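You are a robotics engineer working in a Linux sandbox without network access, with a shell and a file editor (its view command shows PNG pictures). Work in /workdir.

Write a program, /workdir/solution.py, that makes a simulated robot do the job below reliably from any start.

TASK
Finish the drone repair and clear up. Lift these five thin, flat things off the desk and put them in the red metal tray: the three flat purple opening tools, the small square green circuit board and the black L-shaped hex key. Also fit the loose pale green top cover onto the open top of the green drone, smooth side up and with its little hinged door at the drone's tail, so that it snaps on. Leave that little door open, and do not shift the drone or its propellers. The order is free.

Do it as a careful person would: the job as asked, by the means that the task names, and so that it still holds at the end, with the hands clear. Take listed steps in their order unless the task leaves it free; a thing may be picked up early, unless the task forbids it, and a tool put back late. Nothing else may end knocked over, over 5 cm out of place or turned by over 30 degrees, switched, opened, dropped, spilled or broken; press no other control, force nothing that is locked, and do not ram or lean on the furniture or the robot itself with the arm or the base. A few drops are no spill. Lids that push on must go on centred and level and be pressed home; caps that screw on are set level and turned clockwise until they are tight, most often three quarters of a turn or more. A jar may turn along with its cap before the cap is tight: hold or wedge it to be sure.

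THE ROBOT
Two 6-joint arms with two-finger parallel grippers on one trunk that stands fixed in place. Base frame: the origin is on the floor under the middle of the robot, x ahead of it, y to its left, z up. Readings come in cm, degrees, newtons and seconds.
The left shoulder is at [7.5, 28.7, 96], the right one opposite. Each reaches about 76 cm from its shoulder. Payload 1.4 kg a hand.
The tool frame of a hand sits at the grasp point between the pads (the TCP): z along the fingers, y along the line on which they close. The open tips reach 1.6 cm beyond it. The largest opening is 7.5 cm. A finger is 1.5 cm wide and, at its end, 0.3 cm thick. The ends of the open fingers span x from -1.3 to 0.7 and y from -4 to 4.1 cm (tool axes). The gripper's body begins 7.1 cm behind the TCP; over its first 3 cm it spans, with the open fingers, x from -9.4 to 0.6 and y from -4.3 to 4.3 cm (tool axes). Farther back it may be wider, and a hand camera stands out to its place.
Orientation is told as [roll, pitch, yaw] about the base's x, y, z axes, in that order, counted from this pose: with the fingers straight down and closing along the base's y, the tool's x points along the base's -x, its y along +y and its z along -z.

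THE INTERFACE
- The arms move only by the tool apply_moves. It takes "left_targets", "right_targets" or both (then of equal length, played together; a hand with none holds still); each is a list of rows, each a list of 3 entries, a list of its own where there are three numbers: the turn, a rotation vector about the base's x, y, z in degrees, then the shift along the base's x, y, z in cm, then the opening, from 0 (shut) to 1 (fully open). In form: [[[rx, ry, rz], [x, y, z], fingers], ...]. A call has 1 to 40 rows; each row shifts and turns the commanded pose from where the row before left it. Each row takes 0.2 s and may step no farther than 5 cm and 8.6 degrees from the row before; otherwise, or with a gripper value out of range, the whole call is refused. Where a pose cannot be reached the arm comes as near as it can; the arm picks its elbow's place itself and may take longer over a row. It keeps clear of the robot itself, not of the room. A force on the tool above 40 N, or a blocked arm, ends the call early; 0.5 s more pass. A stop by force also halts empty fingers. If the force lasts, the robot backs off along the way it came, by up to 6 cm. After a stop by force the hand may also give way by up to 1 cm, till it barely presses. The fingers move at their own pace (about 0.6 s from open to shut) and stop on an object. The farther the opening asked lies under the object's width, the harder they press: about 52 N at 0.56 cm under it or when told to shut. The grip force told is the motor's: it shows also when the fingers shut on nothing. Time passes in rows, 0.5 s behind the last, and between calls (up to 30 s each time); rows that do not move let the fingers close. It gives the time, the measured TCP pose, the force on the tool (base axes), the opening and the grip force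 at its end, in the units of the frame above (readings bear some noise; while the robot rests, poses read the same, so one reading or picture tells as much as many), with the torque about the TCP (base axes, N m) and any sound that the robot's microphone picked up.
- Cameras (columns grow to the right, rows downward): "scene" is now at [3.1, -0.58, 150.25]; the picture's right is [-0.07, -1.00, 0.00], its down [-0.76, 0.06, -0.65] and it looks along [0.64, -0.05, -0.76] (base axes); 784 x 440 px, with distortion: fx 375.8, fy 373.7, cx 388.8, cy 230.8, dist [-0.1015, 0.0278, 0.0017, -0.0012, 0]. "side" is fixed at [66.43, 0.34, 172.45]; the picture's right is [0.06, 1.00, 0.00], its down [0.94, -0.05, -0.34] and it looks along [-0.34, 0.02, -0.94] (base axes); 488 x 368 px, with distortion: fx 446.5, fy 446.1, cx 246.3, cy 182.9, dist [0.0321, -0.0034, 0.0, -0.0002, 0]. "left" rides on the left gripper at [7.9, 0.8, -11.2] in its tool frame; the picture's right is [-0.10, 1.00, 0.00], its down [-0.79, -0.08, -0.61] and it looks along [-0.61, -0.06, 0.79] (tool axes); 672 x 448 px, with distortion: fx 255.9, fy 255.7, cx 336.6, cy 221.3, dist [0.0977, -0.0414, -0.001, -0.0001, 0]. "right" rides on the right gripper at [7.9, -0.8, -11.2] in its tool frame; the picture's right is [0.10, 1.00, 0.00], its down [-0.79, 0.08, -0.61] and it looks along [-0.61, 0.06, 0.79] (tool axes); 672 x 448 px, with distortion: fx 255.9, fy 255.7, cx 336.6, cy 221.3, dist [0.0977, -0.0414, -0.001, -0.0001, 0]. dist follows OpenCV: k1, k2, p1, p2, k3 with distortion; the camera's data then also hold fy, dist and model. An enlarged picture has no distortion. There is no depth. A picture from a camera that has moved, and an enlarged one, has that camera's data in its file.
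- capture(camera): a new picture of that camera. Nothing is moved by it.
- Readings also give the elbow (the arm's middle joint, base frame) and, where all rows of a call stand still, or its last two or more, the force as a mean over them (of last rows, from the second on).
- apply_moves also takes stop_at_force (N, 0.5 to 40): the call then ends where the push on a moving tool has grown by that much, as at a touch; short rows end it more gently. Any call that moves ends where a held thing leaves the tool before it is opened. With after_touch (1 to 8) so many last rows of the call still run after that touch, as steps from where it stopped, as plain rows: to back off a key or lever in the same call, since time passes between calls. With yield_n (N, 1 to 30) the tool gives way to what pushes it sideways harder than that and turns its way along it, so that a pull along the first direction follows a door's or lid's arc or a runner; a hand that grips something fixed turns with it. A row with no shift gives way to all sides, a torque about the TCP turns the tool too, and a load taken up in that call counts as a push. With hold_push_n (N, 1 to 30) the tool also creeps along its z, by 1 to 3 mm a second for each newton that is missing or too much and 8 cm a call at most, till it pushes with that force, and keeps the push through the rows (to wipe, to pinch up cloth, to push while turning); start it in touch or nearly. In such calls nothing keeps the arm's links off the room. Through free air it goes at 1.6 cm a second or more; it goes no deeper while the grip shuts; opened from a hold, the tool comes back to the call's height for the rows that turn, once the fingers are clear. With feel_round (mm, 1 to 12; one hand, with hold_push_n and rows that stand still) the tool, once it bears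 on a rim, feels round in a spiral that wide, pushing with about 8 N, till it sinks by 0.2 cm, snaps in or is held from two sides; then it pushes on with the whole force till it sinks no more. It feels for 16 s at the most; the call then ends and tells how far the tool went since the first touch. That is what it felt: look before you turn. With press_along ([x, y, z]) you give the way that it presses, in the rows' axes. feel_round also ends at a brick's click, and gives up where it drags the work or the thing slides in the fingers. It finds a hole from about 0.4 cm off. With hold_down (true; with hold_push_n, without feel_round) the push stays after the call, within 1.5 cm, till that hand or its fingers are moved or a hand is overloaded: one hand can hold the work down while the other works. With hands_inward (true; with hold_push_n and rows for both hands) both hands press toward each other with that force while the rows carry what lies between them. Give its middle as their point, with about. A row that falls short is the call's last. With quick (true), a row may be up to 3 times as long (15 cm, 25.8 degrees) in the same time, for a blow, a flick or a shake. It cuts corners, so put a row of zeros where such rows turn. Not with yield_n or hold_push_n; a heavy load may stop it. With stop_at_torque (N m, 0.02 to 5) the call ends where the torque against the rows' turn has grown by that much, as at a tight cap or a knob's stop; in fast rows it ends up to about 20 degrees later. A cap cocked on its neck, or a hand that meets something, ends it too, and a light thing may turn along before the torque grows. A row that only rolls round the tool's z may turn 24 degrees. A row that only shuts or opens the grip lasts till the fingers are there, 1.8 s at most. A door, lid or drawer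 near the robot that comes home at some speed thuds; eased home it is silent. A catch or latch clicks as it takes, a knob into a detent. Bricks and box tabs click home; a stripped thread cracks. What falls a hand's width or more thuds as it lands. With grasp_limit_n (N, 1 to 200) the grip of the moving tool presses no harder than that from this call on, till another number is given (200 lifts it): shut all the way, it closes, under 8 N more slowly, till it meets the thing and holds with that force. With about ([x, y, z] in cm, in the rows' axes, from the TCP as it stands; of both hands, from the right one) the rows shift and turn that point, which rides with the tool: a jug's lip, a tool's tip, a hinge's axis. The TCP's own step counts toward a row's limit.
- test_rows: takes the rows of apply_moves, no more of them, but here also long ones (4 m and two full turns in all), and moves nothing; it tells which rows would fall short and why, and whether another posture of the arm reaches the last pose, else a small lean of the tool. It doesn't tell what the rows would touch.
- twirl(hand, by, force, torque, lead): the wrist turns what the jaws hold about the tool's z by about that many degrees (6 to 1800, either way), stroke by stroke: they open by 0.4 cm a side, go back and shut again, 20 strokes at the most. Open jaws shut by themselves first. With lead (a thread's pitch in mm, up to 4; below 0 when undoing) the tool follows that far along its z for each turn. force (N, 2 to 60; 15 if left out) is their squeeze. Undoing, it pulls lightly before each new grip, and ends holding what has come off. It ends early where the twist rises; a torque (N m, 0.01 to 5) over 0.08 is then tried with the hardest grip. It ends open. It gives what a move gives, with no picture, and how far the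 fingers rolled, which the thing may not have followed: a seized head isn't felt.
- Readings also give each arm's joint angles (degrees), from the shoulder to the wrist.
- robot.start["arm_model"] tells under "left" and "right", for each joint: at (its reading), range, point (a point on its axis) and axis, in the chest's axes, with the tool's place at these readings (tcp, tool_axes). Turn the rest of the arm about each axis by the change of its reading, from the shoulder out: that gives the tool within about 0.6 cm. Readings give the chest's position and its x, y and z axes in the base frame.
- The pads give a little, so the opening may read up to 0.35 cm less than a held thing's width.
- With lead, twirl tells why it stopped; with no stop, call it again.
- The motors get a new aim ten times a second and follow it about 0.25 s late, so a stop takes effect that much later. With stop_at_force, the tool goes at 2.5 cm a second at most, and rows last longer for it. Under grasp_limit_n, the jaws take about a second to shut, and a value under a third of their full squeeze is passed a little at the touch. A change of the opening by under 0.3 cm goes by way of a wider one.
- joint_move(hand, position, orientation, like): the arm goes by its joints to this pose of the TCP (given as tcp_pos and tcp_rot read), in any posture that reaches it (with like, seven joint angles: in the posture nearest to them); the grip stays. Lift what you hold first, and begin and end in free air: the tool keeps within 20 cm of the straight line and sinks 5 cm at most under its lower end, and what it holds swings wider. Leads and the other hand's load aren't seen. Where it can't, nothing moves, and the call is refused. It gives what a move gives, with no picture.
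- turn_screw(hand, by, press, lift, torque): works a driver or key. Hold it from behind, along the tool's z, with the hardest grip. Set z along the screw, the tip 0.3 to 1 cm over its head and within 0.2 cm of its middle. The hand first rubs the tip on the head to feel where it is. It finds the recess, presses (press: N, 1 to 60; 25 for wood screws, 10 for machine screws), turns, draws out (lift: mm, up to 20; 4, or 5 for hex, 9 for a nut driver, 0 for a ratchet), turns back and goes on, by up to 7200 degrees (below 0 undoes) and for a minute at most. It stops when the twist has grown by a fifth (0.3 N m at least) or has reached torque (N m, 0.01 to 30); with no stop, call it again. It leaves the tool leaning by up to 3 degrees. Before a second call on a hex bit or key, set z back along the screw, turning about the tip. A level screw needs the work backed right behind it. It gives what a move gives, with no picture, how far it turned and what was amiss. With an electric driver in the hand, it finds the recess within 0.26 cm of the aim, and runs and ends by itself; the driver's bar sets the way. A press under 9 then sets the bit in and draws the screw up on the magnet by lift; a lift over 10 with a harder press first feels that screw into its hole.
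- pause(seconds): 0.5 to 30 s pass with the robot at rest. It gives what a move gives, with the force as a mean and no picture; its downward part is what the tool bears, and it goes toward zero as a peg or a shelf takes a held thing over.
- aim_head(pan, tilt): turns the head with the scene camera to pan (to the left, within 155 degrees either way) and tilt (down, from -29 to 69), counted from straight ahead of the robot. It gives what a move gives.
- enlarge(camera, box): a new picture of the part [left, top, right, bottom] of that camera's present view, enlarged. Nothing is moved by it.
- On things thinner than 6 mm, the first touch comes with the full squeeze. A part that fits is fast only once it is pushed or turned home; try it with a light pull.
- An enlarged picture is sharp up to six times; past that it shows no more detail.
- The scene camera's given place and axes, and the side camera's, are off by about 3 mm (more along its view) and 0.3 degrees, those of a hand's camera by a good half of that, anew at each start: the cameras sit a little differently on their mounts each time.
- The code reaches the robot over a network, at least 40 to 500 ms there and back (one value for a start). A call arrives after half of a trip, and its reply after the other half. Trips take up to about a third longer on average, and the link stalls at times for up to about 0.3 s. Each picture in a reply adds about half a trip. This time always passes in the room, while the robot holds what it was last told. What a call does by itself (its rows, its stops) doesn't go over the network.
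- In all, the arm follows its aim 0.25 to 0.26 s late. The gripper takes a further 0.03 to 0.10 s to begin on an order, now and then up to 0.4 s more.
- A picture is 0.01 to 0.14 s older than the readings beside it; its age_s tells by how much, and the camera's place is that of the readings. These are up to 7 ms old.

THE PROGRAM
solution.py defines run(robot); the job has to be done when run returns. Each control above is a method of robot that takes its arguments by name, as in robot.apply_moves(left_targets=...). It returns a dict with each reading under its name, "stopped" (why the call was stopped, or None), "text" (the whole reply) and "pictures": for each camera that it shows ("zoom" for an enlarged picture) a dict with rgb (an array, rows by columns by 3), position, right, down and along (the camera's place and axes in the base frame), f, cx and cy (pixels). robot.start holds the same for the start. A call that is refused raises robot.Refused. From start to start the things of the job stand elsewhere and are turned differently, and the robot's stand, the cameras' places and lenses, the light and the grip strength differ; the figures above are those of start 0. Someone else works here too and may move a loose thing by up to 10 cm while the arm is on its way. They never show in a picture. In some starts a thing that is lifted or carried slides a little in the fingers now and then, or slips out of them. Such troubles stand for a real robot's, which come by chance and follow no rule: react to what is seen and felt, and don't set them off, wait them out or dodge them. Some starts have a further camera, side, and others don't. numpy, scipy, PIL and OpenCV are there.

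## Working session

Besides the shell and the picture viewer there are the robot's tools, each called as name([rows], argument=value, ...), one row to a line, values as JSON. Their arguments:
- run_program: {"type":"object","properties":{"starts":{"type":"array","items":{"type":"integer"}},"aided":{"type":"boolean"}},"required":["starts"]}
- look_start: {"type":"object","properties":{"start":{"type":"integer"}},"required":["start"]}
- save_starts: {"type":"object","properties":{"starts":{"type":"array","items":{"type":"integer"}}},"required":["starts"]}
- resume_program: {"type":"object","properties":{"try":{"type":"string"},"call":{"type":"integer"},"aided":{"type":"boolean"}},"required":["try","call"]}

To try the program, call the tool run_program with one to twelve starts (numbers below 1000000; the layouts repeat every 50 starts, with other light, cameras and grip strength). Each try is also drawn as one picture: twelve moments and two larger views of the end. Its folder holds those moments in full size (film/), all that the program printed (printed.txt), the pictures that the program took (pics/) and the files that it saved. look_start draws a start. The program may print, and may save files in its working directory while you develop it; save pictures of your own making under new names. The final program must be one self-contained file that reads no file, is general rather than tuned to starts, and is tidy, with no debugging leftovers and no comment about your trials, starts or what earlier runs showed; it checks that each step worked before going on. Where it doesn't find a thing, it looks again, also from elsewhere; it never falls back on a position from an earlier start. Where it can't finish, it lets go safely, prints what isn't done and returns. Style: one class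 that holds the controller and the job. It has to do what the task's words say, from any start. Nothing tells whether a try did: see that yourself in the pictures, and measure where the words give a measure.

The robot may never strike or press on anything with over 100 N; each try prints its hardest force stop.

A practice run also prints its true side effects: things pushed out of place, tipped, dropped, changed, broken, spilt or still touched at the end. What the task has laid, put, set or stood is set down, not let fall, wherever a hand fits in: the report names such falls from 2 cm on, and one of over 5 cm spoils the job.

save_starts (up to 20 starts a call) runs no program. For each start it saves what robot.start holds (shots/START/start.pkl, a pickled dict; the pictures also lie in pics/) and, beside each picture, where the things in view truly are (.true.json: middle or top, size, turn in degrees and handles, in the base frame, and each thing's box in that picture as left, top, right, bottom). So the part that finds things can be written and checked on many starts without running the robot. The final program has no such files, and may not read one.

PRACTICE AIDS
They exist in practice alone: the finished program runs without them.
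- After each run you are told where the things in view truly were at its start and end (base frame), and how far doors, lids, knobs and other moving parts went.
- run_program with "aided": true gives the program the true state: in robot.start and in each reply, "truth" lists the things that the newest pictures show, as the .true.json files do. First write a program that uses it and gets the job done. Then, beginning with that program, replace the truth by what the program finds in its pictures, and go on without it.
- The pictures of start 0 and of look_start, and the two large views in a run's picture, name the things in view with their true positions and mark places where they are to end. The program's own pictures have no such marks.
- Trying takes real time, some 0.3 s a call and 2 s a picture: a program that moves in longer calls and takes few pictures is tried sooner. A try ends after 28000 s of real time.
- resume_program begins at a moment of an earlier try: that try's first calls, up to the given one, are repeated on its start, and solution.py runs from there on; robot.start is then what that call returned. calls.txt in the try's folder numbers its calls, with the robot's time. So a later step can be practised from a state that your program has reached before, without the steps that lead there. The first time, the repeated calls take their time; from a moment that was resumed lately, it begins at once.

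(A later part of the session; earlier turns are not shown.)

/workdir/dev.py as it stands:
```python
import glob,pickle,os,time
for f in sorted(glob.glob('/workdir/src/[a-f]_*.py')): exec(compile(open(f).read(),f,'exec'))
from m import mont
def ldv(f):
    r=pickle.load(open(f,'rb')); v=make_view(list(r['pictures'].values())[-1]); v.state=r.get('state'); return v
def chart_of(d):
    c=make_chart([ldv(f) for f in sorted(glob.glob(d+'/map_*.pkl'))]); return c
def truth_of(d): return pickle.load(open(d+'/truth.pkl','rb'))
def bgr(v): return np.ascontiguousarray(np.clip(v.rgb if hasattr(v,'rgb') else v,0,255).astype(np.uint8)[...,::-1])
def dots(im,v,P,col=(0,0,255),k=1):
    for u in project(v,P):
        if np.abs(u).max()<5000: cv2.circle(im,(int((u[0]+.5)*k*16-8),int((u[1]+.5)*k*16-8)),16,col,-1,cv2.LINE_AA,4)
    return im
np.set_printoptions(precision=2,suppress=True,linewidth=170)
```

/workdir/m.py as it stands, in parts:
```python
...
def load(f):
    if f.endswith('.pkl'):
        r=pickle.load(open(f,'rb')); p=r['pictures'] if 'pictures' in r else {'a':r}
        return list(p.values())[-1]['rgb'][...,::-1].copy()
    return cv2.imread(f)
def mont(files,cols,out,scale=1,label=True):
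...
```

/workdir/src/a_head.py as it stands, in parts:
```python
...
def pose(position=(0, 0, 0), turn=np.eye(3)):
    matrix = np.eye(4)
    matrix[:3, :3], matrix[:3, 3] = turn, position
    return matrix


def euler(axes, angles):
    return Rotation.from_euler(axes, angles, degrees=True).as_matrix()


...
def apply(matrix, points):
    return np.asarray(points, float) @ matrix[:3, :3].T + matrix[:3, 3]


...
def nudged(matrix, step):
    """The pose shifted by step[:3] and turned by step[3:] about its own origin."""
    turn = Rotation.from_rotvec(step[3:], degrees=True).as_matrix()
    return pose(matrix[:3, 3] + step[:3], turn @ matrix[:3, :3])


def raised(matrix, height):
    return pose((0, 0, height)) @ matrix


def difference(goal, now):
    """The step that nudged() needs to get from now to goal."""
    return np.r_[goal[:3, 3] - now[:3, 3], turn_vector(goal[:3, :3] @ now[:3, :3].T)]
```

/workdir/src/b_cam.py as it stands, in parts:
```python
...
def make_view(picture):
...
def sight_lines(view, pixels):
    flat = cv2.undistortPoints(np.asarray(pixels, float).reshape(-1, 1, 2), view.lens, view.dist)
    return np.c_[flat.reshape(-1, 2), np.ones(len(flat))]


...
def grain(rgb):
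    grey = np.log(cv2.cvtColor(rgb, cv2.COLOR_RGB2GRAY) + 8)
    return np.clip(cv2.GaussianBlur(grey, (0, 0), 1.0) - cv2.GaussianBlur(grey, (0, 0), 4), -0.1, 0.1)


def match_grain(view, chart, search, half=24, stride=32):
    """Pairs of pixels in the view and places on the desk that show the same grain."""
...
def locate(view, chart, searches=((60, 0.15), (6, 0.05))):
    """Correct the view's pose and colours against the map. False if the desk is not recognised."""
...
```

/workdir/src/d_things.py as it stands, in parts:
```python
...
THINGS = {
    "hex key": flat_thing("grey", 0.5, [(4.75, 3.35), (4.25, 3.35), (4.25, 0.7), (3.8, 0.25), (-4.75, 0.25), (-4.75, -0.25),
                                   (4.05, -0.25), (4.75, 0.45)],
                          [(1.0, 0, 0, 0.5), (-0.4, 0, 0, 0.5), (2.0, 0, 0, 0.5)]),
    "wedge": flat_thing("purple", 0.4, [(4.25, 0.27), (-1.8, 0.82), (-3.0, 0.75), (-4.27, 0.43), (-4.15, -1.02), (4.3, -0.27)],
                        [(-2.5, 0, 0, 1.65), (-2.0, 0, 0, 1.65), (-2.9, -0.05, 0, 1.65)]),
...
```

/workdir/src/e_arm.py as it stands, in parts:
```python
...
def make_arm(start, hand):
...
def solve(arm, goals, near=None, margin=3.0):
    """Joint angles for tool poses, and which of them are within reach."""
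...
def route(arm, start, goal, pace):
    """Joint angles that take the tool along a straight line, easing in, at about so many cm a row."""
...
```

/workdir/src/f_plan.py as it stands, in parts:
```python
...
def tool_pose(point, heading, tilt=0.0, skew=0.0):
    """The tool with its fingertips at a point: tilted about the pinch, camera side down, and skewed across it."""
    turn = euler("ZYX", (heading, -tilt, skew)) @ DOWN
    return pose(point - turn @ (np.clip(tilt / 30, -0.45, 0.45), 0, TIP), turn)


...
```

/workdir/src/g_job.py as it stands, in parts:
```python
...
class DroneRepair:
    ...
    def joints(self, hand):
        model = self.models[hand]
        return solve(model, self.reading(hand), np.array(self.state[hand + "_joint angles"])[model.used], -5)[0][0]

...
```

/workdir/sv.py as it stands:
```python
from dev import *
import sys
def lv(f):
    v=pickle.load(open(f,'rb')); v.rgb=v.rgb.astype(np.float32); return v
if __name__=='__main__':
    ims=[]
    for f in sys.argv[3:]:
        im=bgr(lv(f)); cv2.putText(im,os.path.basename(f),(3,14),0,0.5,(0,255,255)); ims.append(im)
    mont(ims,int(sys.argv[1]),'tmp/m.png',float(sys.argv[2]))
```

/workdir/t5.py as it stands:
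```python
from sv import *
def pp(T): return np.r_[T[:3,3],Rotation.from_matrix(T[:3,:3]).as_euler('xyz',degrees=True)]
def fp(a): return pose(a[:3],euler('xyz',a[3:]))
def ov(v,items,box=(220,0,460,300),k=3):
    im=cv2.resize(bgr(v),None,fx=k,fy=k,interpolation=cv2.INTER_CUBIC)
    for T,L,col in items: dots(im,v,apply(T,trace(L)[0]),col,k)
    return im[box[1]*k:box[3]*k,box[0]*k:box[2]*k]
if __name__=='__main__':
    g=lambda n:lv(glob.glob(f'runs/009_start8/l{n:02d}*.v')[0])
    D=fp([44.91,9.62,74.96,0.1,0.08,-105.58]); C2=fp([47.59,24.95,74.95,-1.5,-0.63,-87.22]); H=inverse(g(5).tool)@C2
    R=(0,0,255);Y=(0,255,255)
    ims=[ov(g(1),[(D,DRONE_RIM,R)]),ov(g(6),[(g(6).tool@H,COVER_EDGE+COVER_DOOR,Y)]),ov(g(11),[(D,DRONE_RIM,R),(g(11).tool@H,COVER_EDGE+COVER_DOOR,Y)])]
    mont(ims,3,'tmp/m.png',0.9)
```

View /workdir/tmp/m.png

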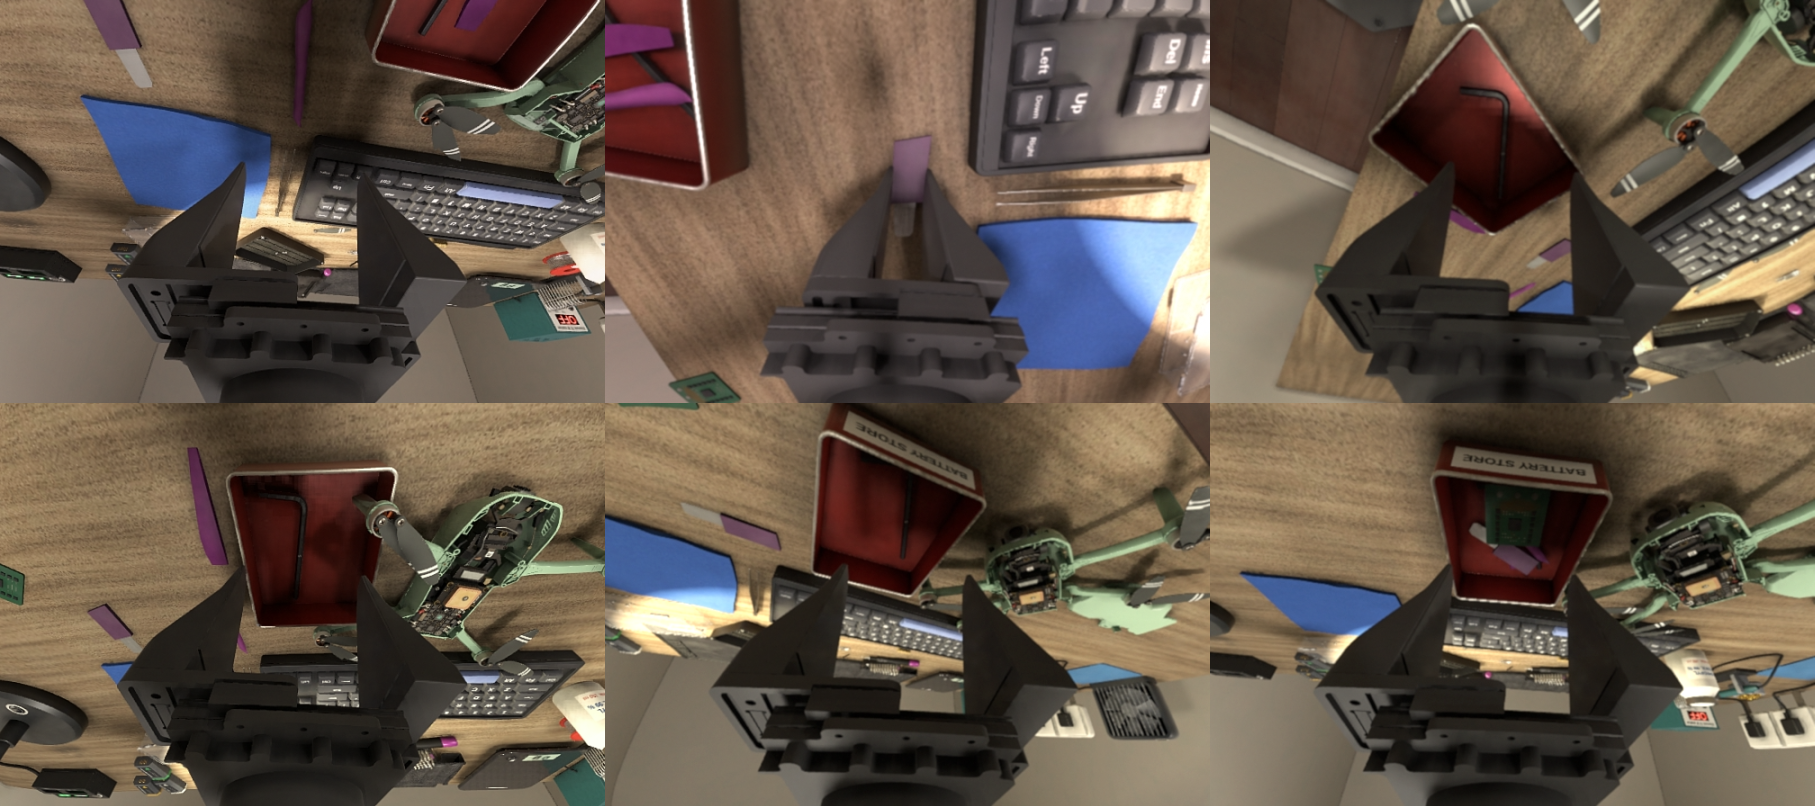

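```bash
cd /workdir && ls runs/019_start1/film; python3 - <<'E'
from sv import *
fs=sorted(glob.glob('runs/019_start1/film/*.png'))
mont([cv2.imread(f) for f in fs[-2:]]+[cv2.imread(f) for f in sorted(glob.glob('shots/1/pics/*s*.png')+glob.glob('shots/1/*s*.png'))],2,'tmp/m.png',1)
E
ls shots/1
```

```text
00_0s.png
01_8s.png
02_39s.png
03_51s.png
04_68s.png
05_83s.png
06_89s.png
07_101s.png
08_116s.png
09_132s.png
10_134s.png
11_159s.png
pics
start.pkl
```

View /workdir/tmp/m.png

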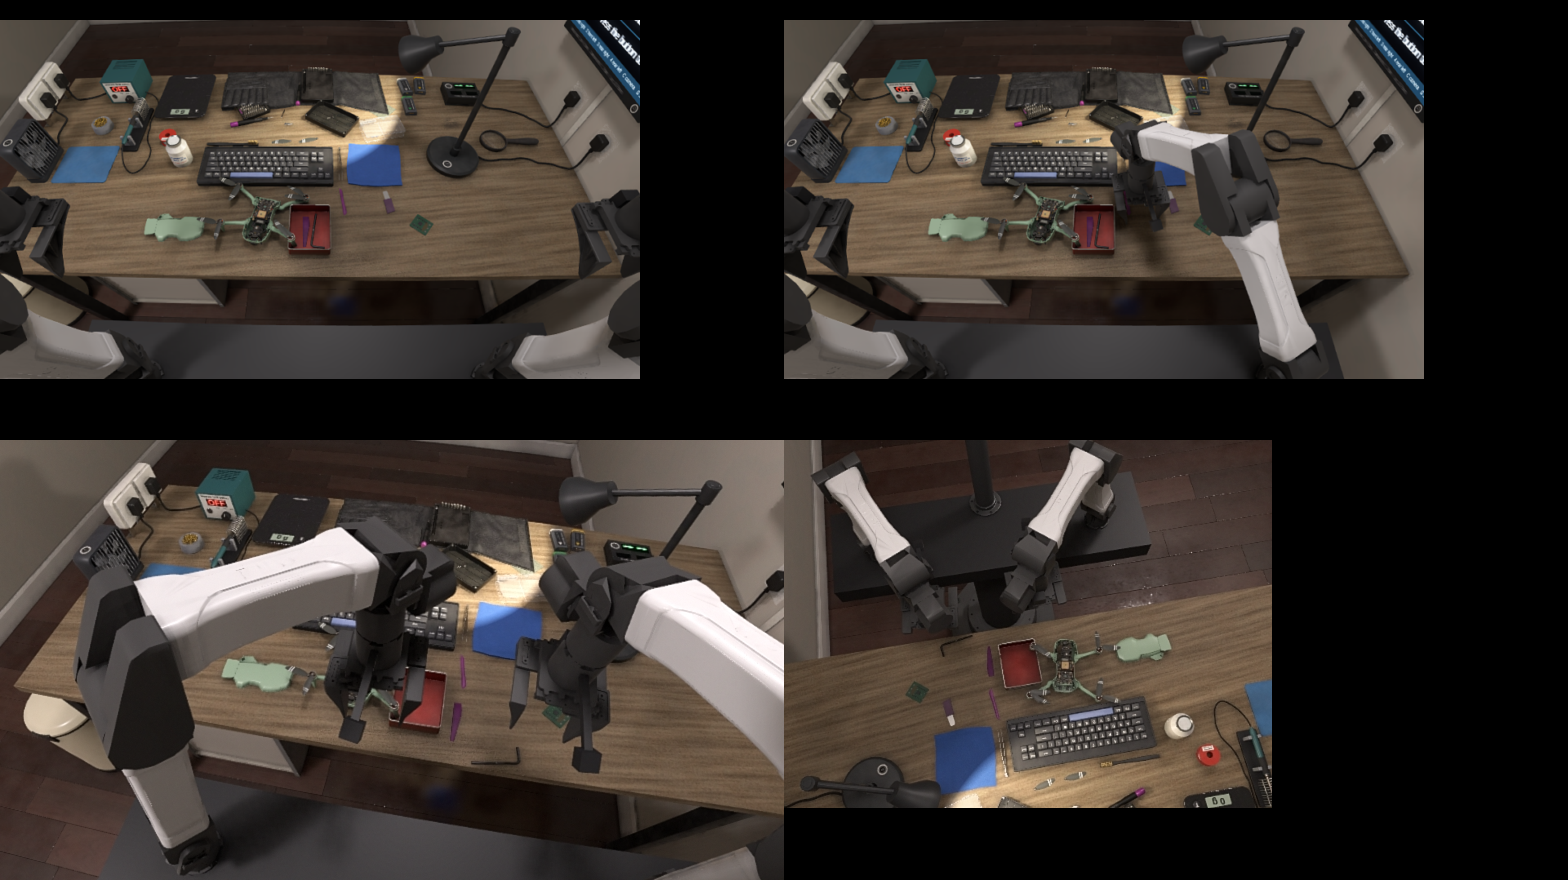

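```bash
cd /workdir && tail -1 runs/019_start1/log.txt; ls runs/019_start1; cat runs/019_start1/pics/103_right.json | tr -d ' \n' | cut -c1-600; echo; python3 - <<'E'
from t5 import *
st=pickle.load(open('shots/1/start.pkl','rb')); arm=make_arm(st,'right')
T=tool_pose(np.array([50.72,-6.55,75.06+4.8]),7,10)
j=solve(arm,T)[0][0]; print(j)
print(route(arm,j,raised(T,7.5),1.5))
E
```

```text
 159 L16 EVENT None stopped in row 7 (right hand): the force on the tool passed its limit at 40 N (the readings are from after the stop); the commanded pose is now the measured one 46.15 -8.80 77.49 h7 t5 s-2
calls.txt
chart00.v
chart15.v
film
film.png
l01.v
l02.v
l03.v
l04.v
l05.v
l06.v
l07.v
l08.v
l09.v
l10.v
l11.v
l12.v
l13.v
l14.v
log.txt
pics
printed.txt
solution.py
{"position":[41.92,-8.7,91.35],"right":[-0.2918,0.9519,-0.0936],"down":[0.6687,0.273,0.6916],"along":[0.6839,0.1392,-0.7162],"f":255.9,"cx":336.6,"cy":221.3,"fy":255.7,"dist":[0.0977,-0.0414,-0.001,-0.0001,0],"model":"radial","age_s":0.035}

[27.1  63.04 45.37 62.19 93.42 19.82]
[[27.1  62.63 42.37 65.58 93.42 19.82]
 [27.1  62.66 38.7  69.19 93.42 19.82]
 [27.1  63.21 34.4  72.92 93.42 19.82]
 [27.1  64.31 29.52 76.68 93.42 19.82]
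 [27.1  66.02 24.09 80.4  93.42 19.82]
 [27.1  68.61 17.6  84.29 93.42 19.82]
 [27.1  70.29 13.75 86.42 93.42 19.82]]
```

```bash
cd /workdir && cat > t13.py <<'E'
from t5 import *
import json
def pic(f):
    j=json.load(open(f[:-3]+'json')); j['rgb']=cv2.imread(f)[...,::-1]; return make_view(j)
cases=[('runs/019_start1',-1,14),('runs/019_start0',30,30)]
ims=[]
for d,k,prev in cases:
    fs=sorted(glob.glob(d+'/pics/*right.png')); v=pic(fs[k]); c=lv(d+'/chart00.v'); c.grain=grain(c.rgb)
    p=lv(d+f'/l{prev:02d}.v'); pr=pic(fs[prev-1]); v.pose=nudged(v.pose,difference(p.pose,pr.pose))
    for stride in(32,20):
      for search in(60,25,10):
        px,pl=match_grain(v,c,search,stride=stride)
        n=0
        if len(px): good=cv2.findHomography(sight_lines(v,px)[:,:2],pl[:,:2],cv2.RANSAC,0.15,maxIters=5000)[1].ravel()>0; n=good.sum()
        print(d,stride,search,len(px),n)
    im=bgr(v)
    for u,g in zip(px,good): cv2.circle(im,(int(u[0]),int(u[1])),2,(0,255,0) if g else (0,0,255),-1)
    ims.append(im); print(locate(v,c),getattr(v,'matches',0))
mont(ims,2,'tmp/m.png',1)
for d in glob.glob('runs/019*'): print(d,[lv(f).matches for f in sorted(glob.glob(d+'/l[0-9]*.v'))])
E
python3 t13.py
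```

```text
runs/019_start1 32 60 144 8
runs/019_start1 32 25 70 10
runs/019_start1 32 10 20 10
runs/019_start1 20 60 357 11
runs/019_start1 20 25 177 21
runs/019_start1 20 10 55 18
False 0
runs/019_start0 32 60 164 43
runs/019_start0 32 25 107 37
runs/019_start0 32 10 49 14
runs/019_start0 20 60 428 136
runs/019_start0 20 25 269 108
runs/019_start0 20 10 128 40
True 72
runs/019_start6 [119, 94, 90, 103, 74, 78, 61, 120, 97, 79, 99, 69, 75, 72, 160, 170, 159, 185, 80, 79, 77, 69, 70, 114, 94, 98, 149, 110, 101, 83, 106, 49, 49, 58, 179, 142, 106, 143, 78, 82, 64, 92, 117, 134, 157, 169, 131, 116, 134, 89, 90, 125]
runs/019_start1 [107, 83, 85, 92, 128, 128, 109, 135, 117, 106, 109, 79, 65, 63]
runs/019_start0 [87, 81, 76, 93, 87, 68, 95, 116, 114, 104, 119, 102, 87, 121, 158, 157, 134, 164, 81, 78, 77, 133, 119, 101, 127, 126, 118, 117, 88, 87, 101, 87, 78, 88, 125, 117, 84, 141, 158, 117, 157, 75, 66, 57, 100, 98, 87, 87, 91, 71, 76, 75]
```

View /workdir/tmp/m.png

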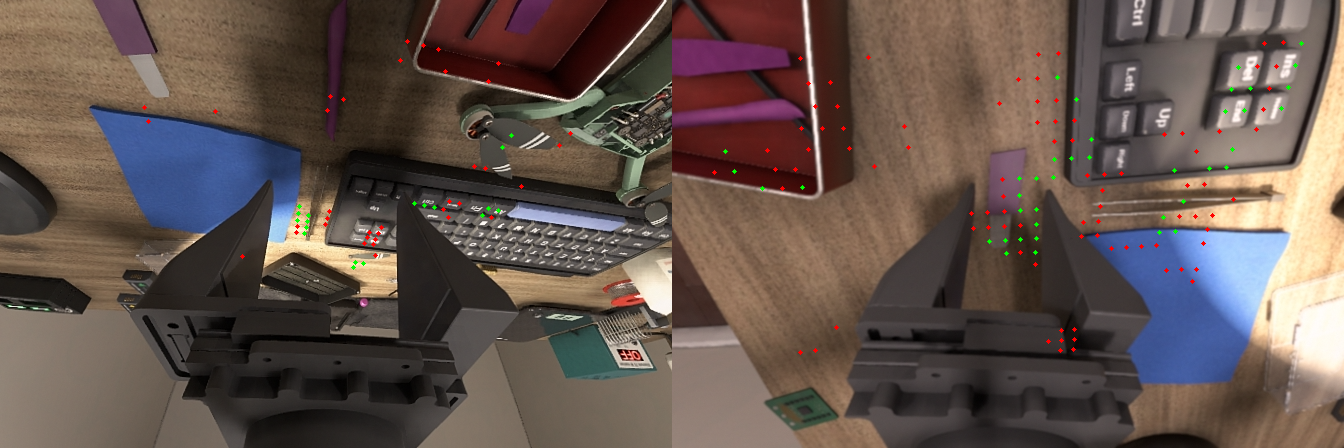

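```bash
cd /workdir && cat > t14.py <<'E'
from t5 import *
import json
def pic(f):
    j=json.load(open(f[:-3]+'json')); j['rgb']=cv2.imread(f)[...,::-1]; return make_view(j)
d='runs/019_start1'; fs=sorted(glob.glob(d+'/pics/*right.png'))
for n in range(1,15):
    p=lv(d+f'/l{n:02d}.v'); print(n,p.joints.round(0),'err',difference(p.pose,pic(fs[n-1]).pose),'pred',difference(p.tool,p.before))
c=lv(d+'/chart00.v'); c.grain=grain(c.rgb)
for f in fs[-2:]:
    v=pic(f); r=v.pose.copy(); print(pp(r))
    for a in range(-16,17,4):
        v=pic(f); v.pose=r@pose((0,0,0),euler('x',a))
        import builtins
        px,pl=match_grain(v,c,60); good=cv2.findHomography(sight_lines(v,px)[:,:2],pl[:,:2],cv2.RANSAC,0.15,maxIters=5000)[1].ravel()>0
        ok=locate(v,c); print(a,good.sum(),ok,difference(v.pose,r) if ok else '')
E
python3 t14.py
```

```text
1 [ 38.  20. 121.  39.  89. -61.] err [  9.94  -6.97 -16.66   2.6   -4.42  92.52] pred [-1.06 -0.23  0.    3.38 -1.1  -5.53]
2 [ 38.  28. 119.  36.  92. -65.] err [-0.36 -0.17 -2.94 -0.67 -0.49 -0.03] pred [-0.04  0.02 -0.12  0.11  0.01  0.06]
3 [ 38.  30. 120.  33.  92. -66.] err [-1.91 -1.04 -1.95  3.17 -1.53 -4.98] pred [ 0.01  0.06 -0.02 -0.16 -0.16  0.13]
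4 [ 38.  23. 117.  44.  92. -66.] err [-2.12 -1.19  4.45  3.33 -1.17 -5.45] pred [-0.03  0.02  0.08  0.06  0.06 -0.04]
5 [38. 64. 48. 72. 92. 48.] err [  -2.59   24.25   -1.56   -0.24   -4.3  -119.49] pred [-0.73 -0.48 -0.62 -0.3   0.44 -0.15]
6 [38. 67. 44. 71. 92. 39.] err [-0.36 -0.93 -1.77  3.65 -1.65  3.04] pred [-0.06 -0.15 -0.05 -0.    0.05 -0.08]
7 [39. 66. 37. 78. 92. 40.] err [-0.99  0.56  3.32  3.46 -1.28 -6.16] pred [-0.14 -0.08 -0.06 -0.05  0.13  0.01]
8 [34. 46. 79. 51. 98. 33.] err [-2.78 -7.12 -3.09  1.31 -9.21 -2.94] pred [ 0.35  0.56  0.35  0.17 -0.12  0.43]
9 [34. 46. 84. 44. 98. 34.] err [-1.51  0.16 -2.72  4.44 -2.31 -6.11] pred [ 0.07 -0.04  0.02 -0.04 -0.11 -0.02]
10 [34. 49. 84. 42. 98. 33.] err [-1.02  0.26 -1.54  3.88 -0.84 -3.84] pred [ 0.03 -0.05  0.    0.08 -0.07 -0.02]
11 [34. 44. 81. 51. 98. 33.] err [-1.07  0.3   4.82  3.74 -0.89 -5.29] pred [-0.07  0.01  0.04 -0.01  0.16 -0.02]
12 [41. 66. 39. 70. 99. 36.] err [ 1.1   9.11 -0.62  4.05 -1.52 -0.61] pred [-0.52 -0.51 -0.42 -0.16  0.21 -0.22]
13 [41. 68. 41. 65. 98. 35.] err [-0.39 -0.15 -2.36  4.27 -1.02 -4.44] pred [-0.09  0.06 -0.02 -0.11  0.    0.19]
14 [40. 67. 36. 71. 98. 35.] err [-1.35 -0.01  2.78  3.95 -0.6  -4.98] pred [-0.15 -0.05 -0.03  0.08 -0.05  0.03]
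[ 42.02  -8.67  91.22 136.12   4.85 107.66]
-16 10 False 
-12 41 True [-0.66  0.46  1.2   6.2  -5.69 -4.98]
-8 73 True [-0.54  0.36  1.26  6.38 -5.28 -4.8 ]
-4 43 True [-0.59  0.25  1.23  6.68 -5.45 -4.73]
0 17 True [-0.51  0.4   1.27  6.26 -5.18 -4.79]
4 7 False 
8 8 False 
12 7 False 
16 7 False 
[ 41.92  -8.7   91.35 136.     5.37 107.04]
-16 35 False 
-12 74 True [ 0.35  0.56  1.9   7.41 -7.01 -4.95]
-8 46 True [ 0.37  0.61  1.89  7.29 -6.99 -4.99]
-4 8 False 
0 7 False 
4 7 False 
8 7 False 
12 7 False 
16 6 False 
```

```bash
cd /workdir && cat > t14.py <<'E'
from t5 import *
import json
def pic(f):
    j=json.load(open(f[:-3]+'json')); j['rgb']=cv2.imread(f)[...,::-1]; return make_view(j)
for d in('runs/019_start1','runs/019_start6'):
  fs=sorted(glob.glob(d+'/pics/*right.png'))[1:]
  for n in range(1,42):
    if not os.path.exists(d+f'/l{n:02d}.v'): break
    p=lv(d+f'/l{n:02d}.v'); e=difference(p.tool,p.before)
    if np.abs(e).max()>0.45 or d[-1]=='1' and n>11: print(n,p.joints.round(0),'err',difference(p.pose,pic(fs[n-1]).pose).round(1),'pred',e.round(1))
d='runs/019_start1'; fs=sorted(glob.glob(d+'/pics/*right.png'))[1:]
c=lv(d+'/chart00.v'); c.grain=grain(c.rgb); L=lv(d+'/l14.v').loose; ims=[]
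for f in fs[-2:]:
    v=pic(f); v.pose=v.pose@pose((0,0,0),euler('x',-8)); locate(v,c); im=bgr(v)
    for n,P in L.items(): dots(im,v,apply(P,THINGS[n].body),(0,255,255))
    ims.append(im); print(pp(v.pose))
mont(ims,2,'tmp/m.png',1)
E
python3 t14.py
```

```text
1 [ 38.  20. 121.  39.  89. -61.] err [-2.1 -1.  -0.5  3.4 -1.1 -5.5] pred [-1.1 -0.2  0.   3.4 -1.1 -5.5]
5 [38. 64. 48. 72. 92. 48.] err [-0.7  0.3 -0.1  3.  -1.  -5.6] pred [-0.7 -0.5 -0.6 -0.3  0.4 -0.2]
8 [34. 46. 79. 51. 98. 33.] err [-1.1  0.4 -0.1  3.9 -1.2 -5. ] pred [ 0.4  0.6  0.3  0.2 -0.1  0.4]
12 [41. 66. 39. 70. 99. 36.] err [-1.1  0.2 -0.2  3.8 -0.6 -5.2] pred [-0.5 -0.5 -0.4 -0.2  0.2 -0.2]
13 [41. 68. 41. 65. 98. 35.] err [-1.2  0.2 -0.2  3.8 -0.6 -5. ] pred [-0.1  0.1 -0.  -0.1  0.   0.2]
14 [40. 67. 36. 71. 98. 35.] err [-1.3  0.2 -0.3  3.9 -0.6 -5. ] pred [-0.2 -0.1 -0.   0.1 -0.1  0. ]
1 [ 14.  30. 104.  40.  81. -58.] err [ 0.5 -0.   0.1 -1.1  1.8  2. ] pred [-0.1 -0.2 -0.1 -1.1  1.8  2. ]
5 [38. 69. 33. 57. 98. 23.] err [ 0.3 -0.9 -0.1 -3.1  1.5  1.8] pred [ 0.4 -0.6  0.  -0.9 -0.1 -0.1]
8 [ 27.  39.  92.  41.  81. -54.] err [ 0.5  0.   0.  -1.8  1.6  2.2] pred [-0.3  0.1  0.1  0.6 -0.3  0.2]
15 [12. 66. 41. 61. 92. 15.] err [ 0.1 -0.1  0.1 -1.5  2.4  2.2] pred [-0.1  0.6  0.2  0.5  0.   0.2]
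19 [36. 68. 35. 55. 92.  8.] err [ 0.4 -0.7 -0.1 -2.9  1.4  1.7] pred [ 0.1 -0.6 -0.1 -0.6 -0.2 -0.2]
32 [ 33.  68.  38.  45.  77. -22.] err [ 0.5 -0.6 -0.2 -2.8  1.2  1.6] pred [ 0.3 -0.4 -0.2 -0.7  0.   0.1]
[ 41.48  -8.31  92.48 129.36   0.06 102.57]
[ 42.29  -8.09  93.24 127.42   0.03 101.64]
```

View /workdir/tmp/m.png

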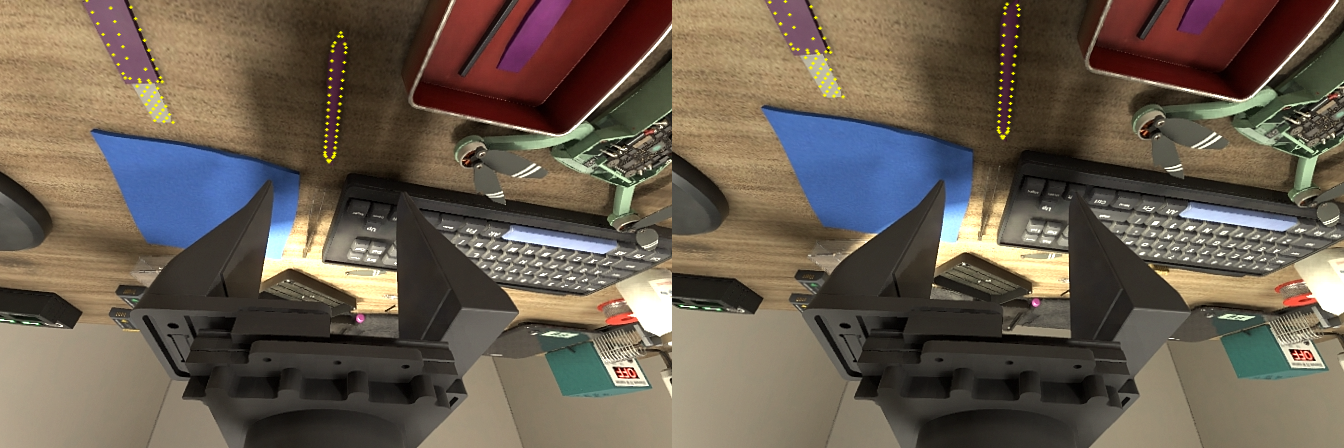

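```bash
cd /workdir && cp solution.py tmp/keep.py && cat > solution.py <<'E'
def run(robot):
    print(robot.start['text'][:900])
    for i in range(2):
        r=robot.pause(seconds=1); print({k:v for k,v in r.items() if k.startswith('right')})
        print(robot.capture(camera='right')['pictures']['right']['position'])
    robot.capture(camera='scene'); robot.capture(camera='side')
E
```

```text
(no output)
```

resume_program(try="019_start1", call=86)

```text
start 1: the program ran to its end; ended at 159 s after 6 calls; force stops 0; side effects: none; picture: runs/020_start1/film.png
truly, at the start (base frame, cm): hex key middle [32.8, -14.0, 75.2], turned -81.0 degrees; red battery tray top [41.5, 2.1, 75.2], turned 90.0 degrees; wide opening wedge middle [38.7, -6.0, 75.2], turned 90.0 degrees; pry tool middle [50.7, -6.4, 75.2], turned 92.0 degrees; steel case opener middle [50.8, -18.3, 75.2], turned 100.0 degrees; spare motor board middle [43.9, -26.3, 75.1], turned -38.0 degrees; camera drone middle [44.0, 14.2, 77.1], turned 75.0 degrees; front left motor middle [37.8, 6.4, 79.7], turned to -0.1 degrees (shut 0.0, open 360.0); front left first propeller blade middle [39.5, 7.9, 80.2], turned to 0.6 degrees (shut 0.0, open 360.0); front left second propeller blade middle [39.8, 8.8, 80.4], turned to 1.0 degrees (shut 0.0, open 360.0); front left drone arm middle [38.6, 7.6, 78.3], turned to 0.0 degrees (shut 0.0, open 100.0); drone camera middle [37.7, 15.3, 77.2], turned to 0.0 degrees (shut 0.0, open -85.0); front right first propeller blade middle [39.2, 23.8, 80.1], turned to -1.0 degrees (shut 0.0, open 360.0); red battery tray middle [41.5, 2.1, 76.7], turned 90.0 degrees; front right motor middle [41.8, 23.7, 79.5], turned to 0.1 degrees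 (shut 0.0, open 360.0); front right drone arm middle [41.9, 22.2, 78.1], turned to 0.1 degrees (shut 0.0, open 100.0)
truly, at the end (base frame, cm): hex key middle [41.6, -0.3, 75.4], turned 173.0 degrees; red battery tray top [41.5, 2.1, 75.2], turned 90.0 degrees; wide opening wedge middle [41.6, 3.1, 75.4], turned 92.0 degrees; pry tool middle [50.7, -6.4, 75.2], turned 92.0 degrees; steel case opener middle [50.8, -18.3, 75.2], turned 100.0 degrees; spare motor board middle [43.9, -26.3, 75.1], turned -38.0 degrees; camera drone middle [44.0, 14.2, 77.1], turned 75.0 degrees; right key middle [58.0, -2.4, 77.0], slid to -0.0 (shut 0.0, open 0.3); screw of the rear left first propeller blade middle [49.7, 3.3, 78.3], turned 71.0 degrees; rear left motor middle [50.4, 3.4, 77.5], turned to -0.1 degrees (shut 0.0, open 360.0); down key middle [58.0, -0.5, 77.0], slid to -0.0 (shut 0.0, open 0.3); screw of the chipped propeller blade middle [50.6, 3.7, 78.3], turned 71.0 degrees; left key middle [58.0, 1.4, 77.0], slid to -0.0 (shut 0.0, open 0.3); up key middle [59.9, -0.5, 77.0], slid to -0.0 (shut 0.0, open 0.3); rear left drone arm middle [49.6, 5.5, 76.6], turned to -0.0 degrees (shut 0.0, open 100.0); red battery tray middle [41.5, 2.1, 76.7], turned 90.0 degrees
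truly, parts that move: front left motor turns from 0 (shut) to 360 (open) degrees: -0.1 at the start, -0.1 to -0.1 on the way, -0.1 at the end; front left first propeller blade turns from 0 (shut) to 360 (open) degrees: 0.6 at the start, 0.6 to 0.6 on the way, 0.6 at the end; front left second propeller blade turns from 0 (shut) to 360 (open) degrees: 1 at the start, 1 to 1 on the way, 1 at the end; front left drone arm turns from 0 (shut) to 100 (open) degrees: 0 at the start, 0 to 0 on the way, 0 at the end; drone camera turns from 0 (shut) to -85 (open) degrees: 0 at the start, 0 to 0 on the way, 0 at the end; front right first propeller blade turns from 0 (shut) to 360 (open) degrees: -1 at the start, -1 to -1 on the way, -1 at the end; front right motor turns from 0 (shut) to 360 (open) degrees: 0.1 at the start, 0.1 to 0.1 on the way, 0.1 at the end; front right drone arm turns from 0 (shut) to 100 (open) degrees: 0.1 at the start, 0.1 to 0.1 on the way, 0.1 at the end
t: 155.3
left_tcp_pos: [20.01, 47.25, 99.98]
left_tcp_rot: [0.1, 0.5, 0.0]
left_force: [-0.1, -0.9, 0.2]
left_ft_torque: [0.08, 0.01, 0.04]
left_grip_width: 7.47
left_grasp_force: 0.0
left_joint angles: [-42.8, -4.0, 0.0, 104.0, 80.2, 90.4, -42.8]
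left_elbow: [6.3, 30.28, 122.7]
right_tcp_pos: [50.86, -6.99, 80.99]
right_tcp_rot: [-4.9, -6.6, 12.0]
right_force: [2.4, 1.3, 0.0]
right_ft_torque: [-0.09, 0.07, 0.03]
right_grip_width: 7.51
right_grasp_force: 0.0
right_joint angles: [27.9, 74.1, 0.0, 24.9, 76.0, 96.5, 16.0]
right_elbow: [30.35, -17.08, 103.28]
right joints allow a turn about the tool's z of: [100.0, -140.0]
chest position: [0.02, 0.0, 96.0]
chest axes: [[1.0, 0.0, 0.0], [0.0, 1.0, 0.0], [0.0, 0.0, 1.0]]
head pan, tilt: [0.0, 58.1]
{'right_tcp_pos': [51.12, -6.84, 80.58], 'right_tcp_rot': [-4.7, -7.1, 12.0], 'right_force': [8.2, 3.8, -1.5], 'right_mean force': [8.53, 3.84, -0.82], 'right_ft_torque': [-0.02, 0.06, 0.03], 'right_grip_width': 7.51, 'right_grasp_force': 0.1, 'right_joint angles': [27.9, 74.6, 0.0, 24.9, 75.0, 96.5, 15.9], 'right_elbow': [30.43, -17.29, 102.94]}
[41.99 -8.63 90.78]
{'right_tcp_pos': [51.02, -6.88, 80.48], 'right_tcp_rot': [-4.8, -6.8, 12.0], 'right_force': [8.4, 4.6, -1.2], 'right_mean force': [8.22, 3.91, -1.29], 'right_ft_torque': [-0.07, 0.02, -0.01], 'right_grip_width': 7.51, 'right_grasp_force': 0.1, 'right_joint angles': [27.9, 74.5, 0.0, 25.2, 75.0, 96.5, 15.9], 'right_elbow': [30.4, -17.39, 102.81]}
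[41.99 -8.63 90.77]
```

```bash
cd /workdir && ls && wc -l src/*.py && cat mk.sh ed.py xdbg.py
```

```text
__pycache__
base.py
base2.py
dev.py
ed.py
fitm.py
geo.py
kin.py
lst.py
m.py
mk.sh
mont.py
pics
refit.py
runs
shots
solution.py
src
start0
sv.py
t1.py
t10.py
t11.py
t12.py
t13.py
t14.py
t2.py
t3.py
t4.py
t5.py
t6.py
t7.py
t8.py
t9.py
tmp
vis.py
x1.py
x10.py
x2.py
x3.py
x4.py
x5.py
x6.py
x7.py
x8.py
x9.py
xbase.py
xdbg.py
zv.py
   74 src/a_head.py
  146 src/b_cam.py
  201 src/c_shapes.py
   86 src/d_things.py
   75 src/e_arm.py
  207 src/f_plan.py
  401 src/g_job.py
 1190 total
cd /workdir; (cat src/[a-g]_*.py; [ -n "$1" ] && cat $1) > solution.py; python3 -m py_compile solution.py
def sub(f,a,b):
    f='/workdir/src/'+[x for x in __import__('os').listdir('/workdir/src') if x.startswith(f+'_')][0]
    s=open(f).read(); assert s.count(a)==1,(f,a,s.count(a)); open(f,'w').write(s.replace(a,b))


import pickle, time
np.set_printoptions(precision=2,suppress=True,linewidth=170)
def pp(T): return ' '.join('%.2f'%x for x in T[:3,3])+' | '+' '.join('%.1f'%x for x in Rotation.from_matrix(T[:3,:3]).as_euler('xyz',degrees=True))
def tp(T):
    a=Rotation.from_matrix(T[:3,:3]@DOWN).as_euler('ZYX',degrees=True); return ' '.join('%.2f'%x for x in apply(T,(0,0,TIP)))+' h%.0f t%.0f s%.0f'%(a[0],-a[1],a[2])
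def fmt(x):
    if isinstance(x,np.ndarray) and x.shape==(4,4): return '['+pp(x)+']'
    if isinstance(x,SimpleNamespace):
        if x.shift is not None: return 'SLIDE '+tp(x.tool)+' by '+str(x.shift)
        return '%s op%.1f cost %.1f/%.1f -> %s'%(tp(x.tool),x.opening,x.cost,x.total,tp(x.end))
    if isinstance(x,(float,np.floating)): return '%.2f'%x
    return str(x)
class X(DroneRepair):
    n=0
    def save(s,name,v):
        w=SimpleNamespace(**{k:x for k,x in vars(v).items() if k!='grain'}); w.rgb=v.rgb.clip(0,255).astype(np.uint8); pickle.dump(w,open(name+'.v','wb'))
    def note(s,*a):
        with open('log.txt','a') as f: print('%4.0f L%02d'%(s.state['t'],s.n),*[fmt(x) for x in a],file=f)
    def survey(s):
        super().survey(); s.save('chart%02d'%s.n,s.chart)
    def look(s,h):
        before=s.tool(h); s.n+=1
        v=super().look(h); v.tool=s.tool(h); v.joints=s.joints(h); v.before=before; v.held=s.held[h]; v.loose=dict(s.loose); v.width=s.width(h); v.hand=h
        s.save('l%02d'%s.n,v); return v
    def send(s,h,*a,**k):
        try: super().send(h,*a,**k)
        finally:
            if s.state.get('heard') or s.state['stopped']: s.note('EVENT',s.state.get('heard'),s.state['stopped'],tp(s.tool(h)))
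def run(robot):
    t=time.process_time(); s=X(robot); s.run(); print('stowed',len(s.stowed),'snapped',s.snapped,'t',s.state['t'],'cpu %.0f'%(time.process_time()-t))
```

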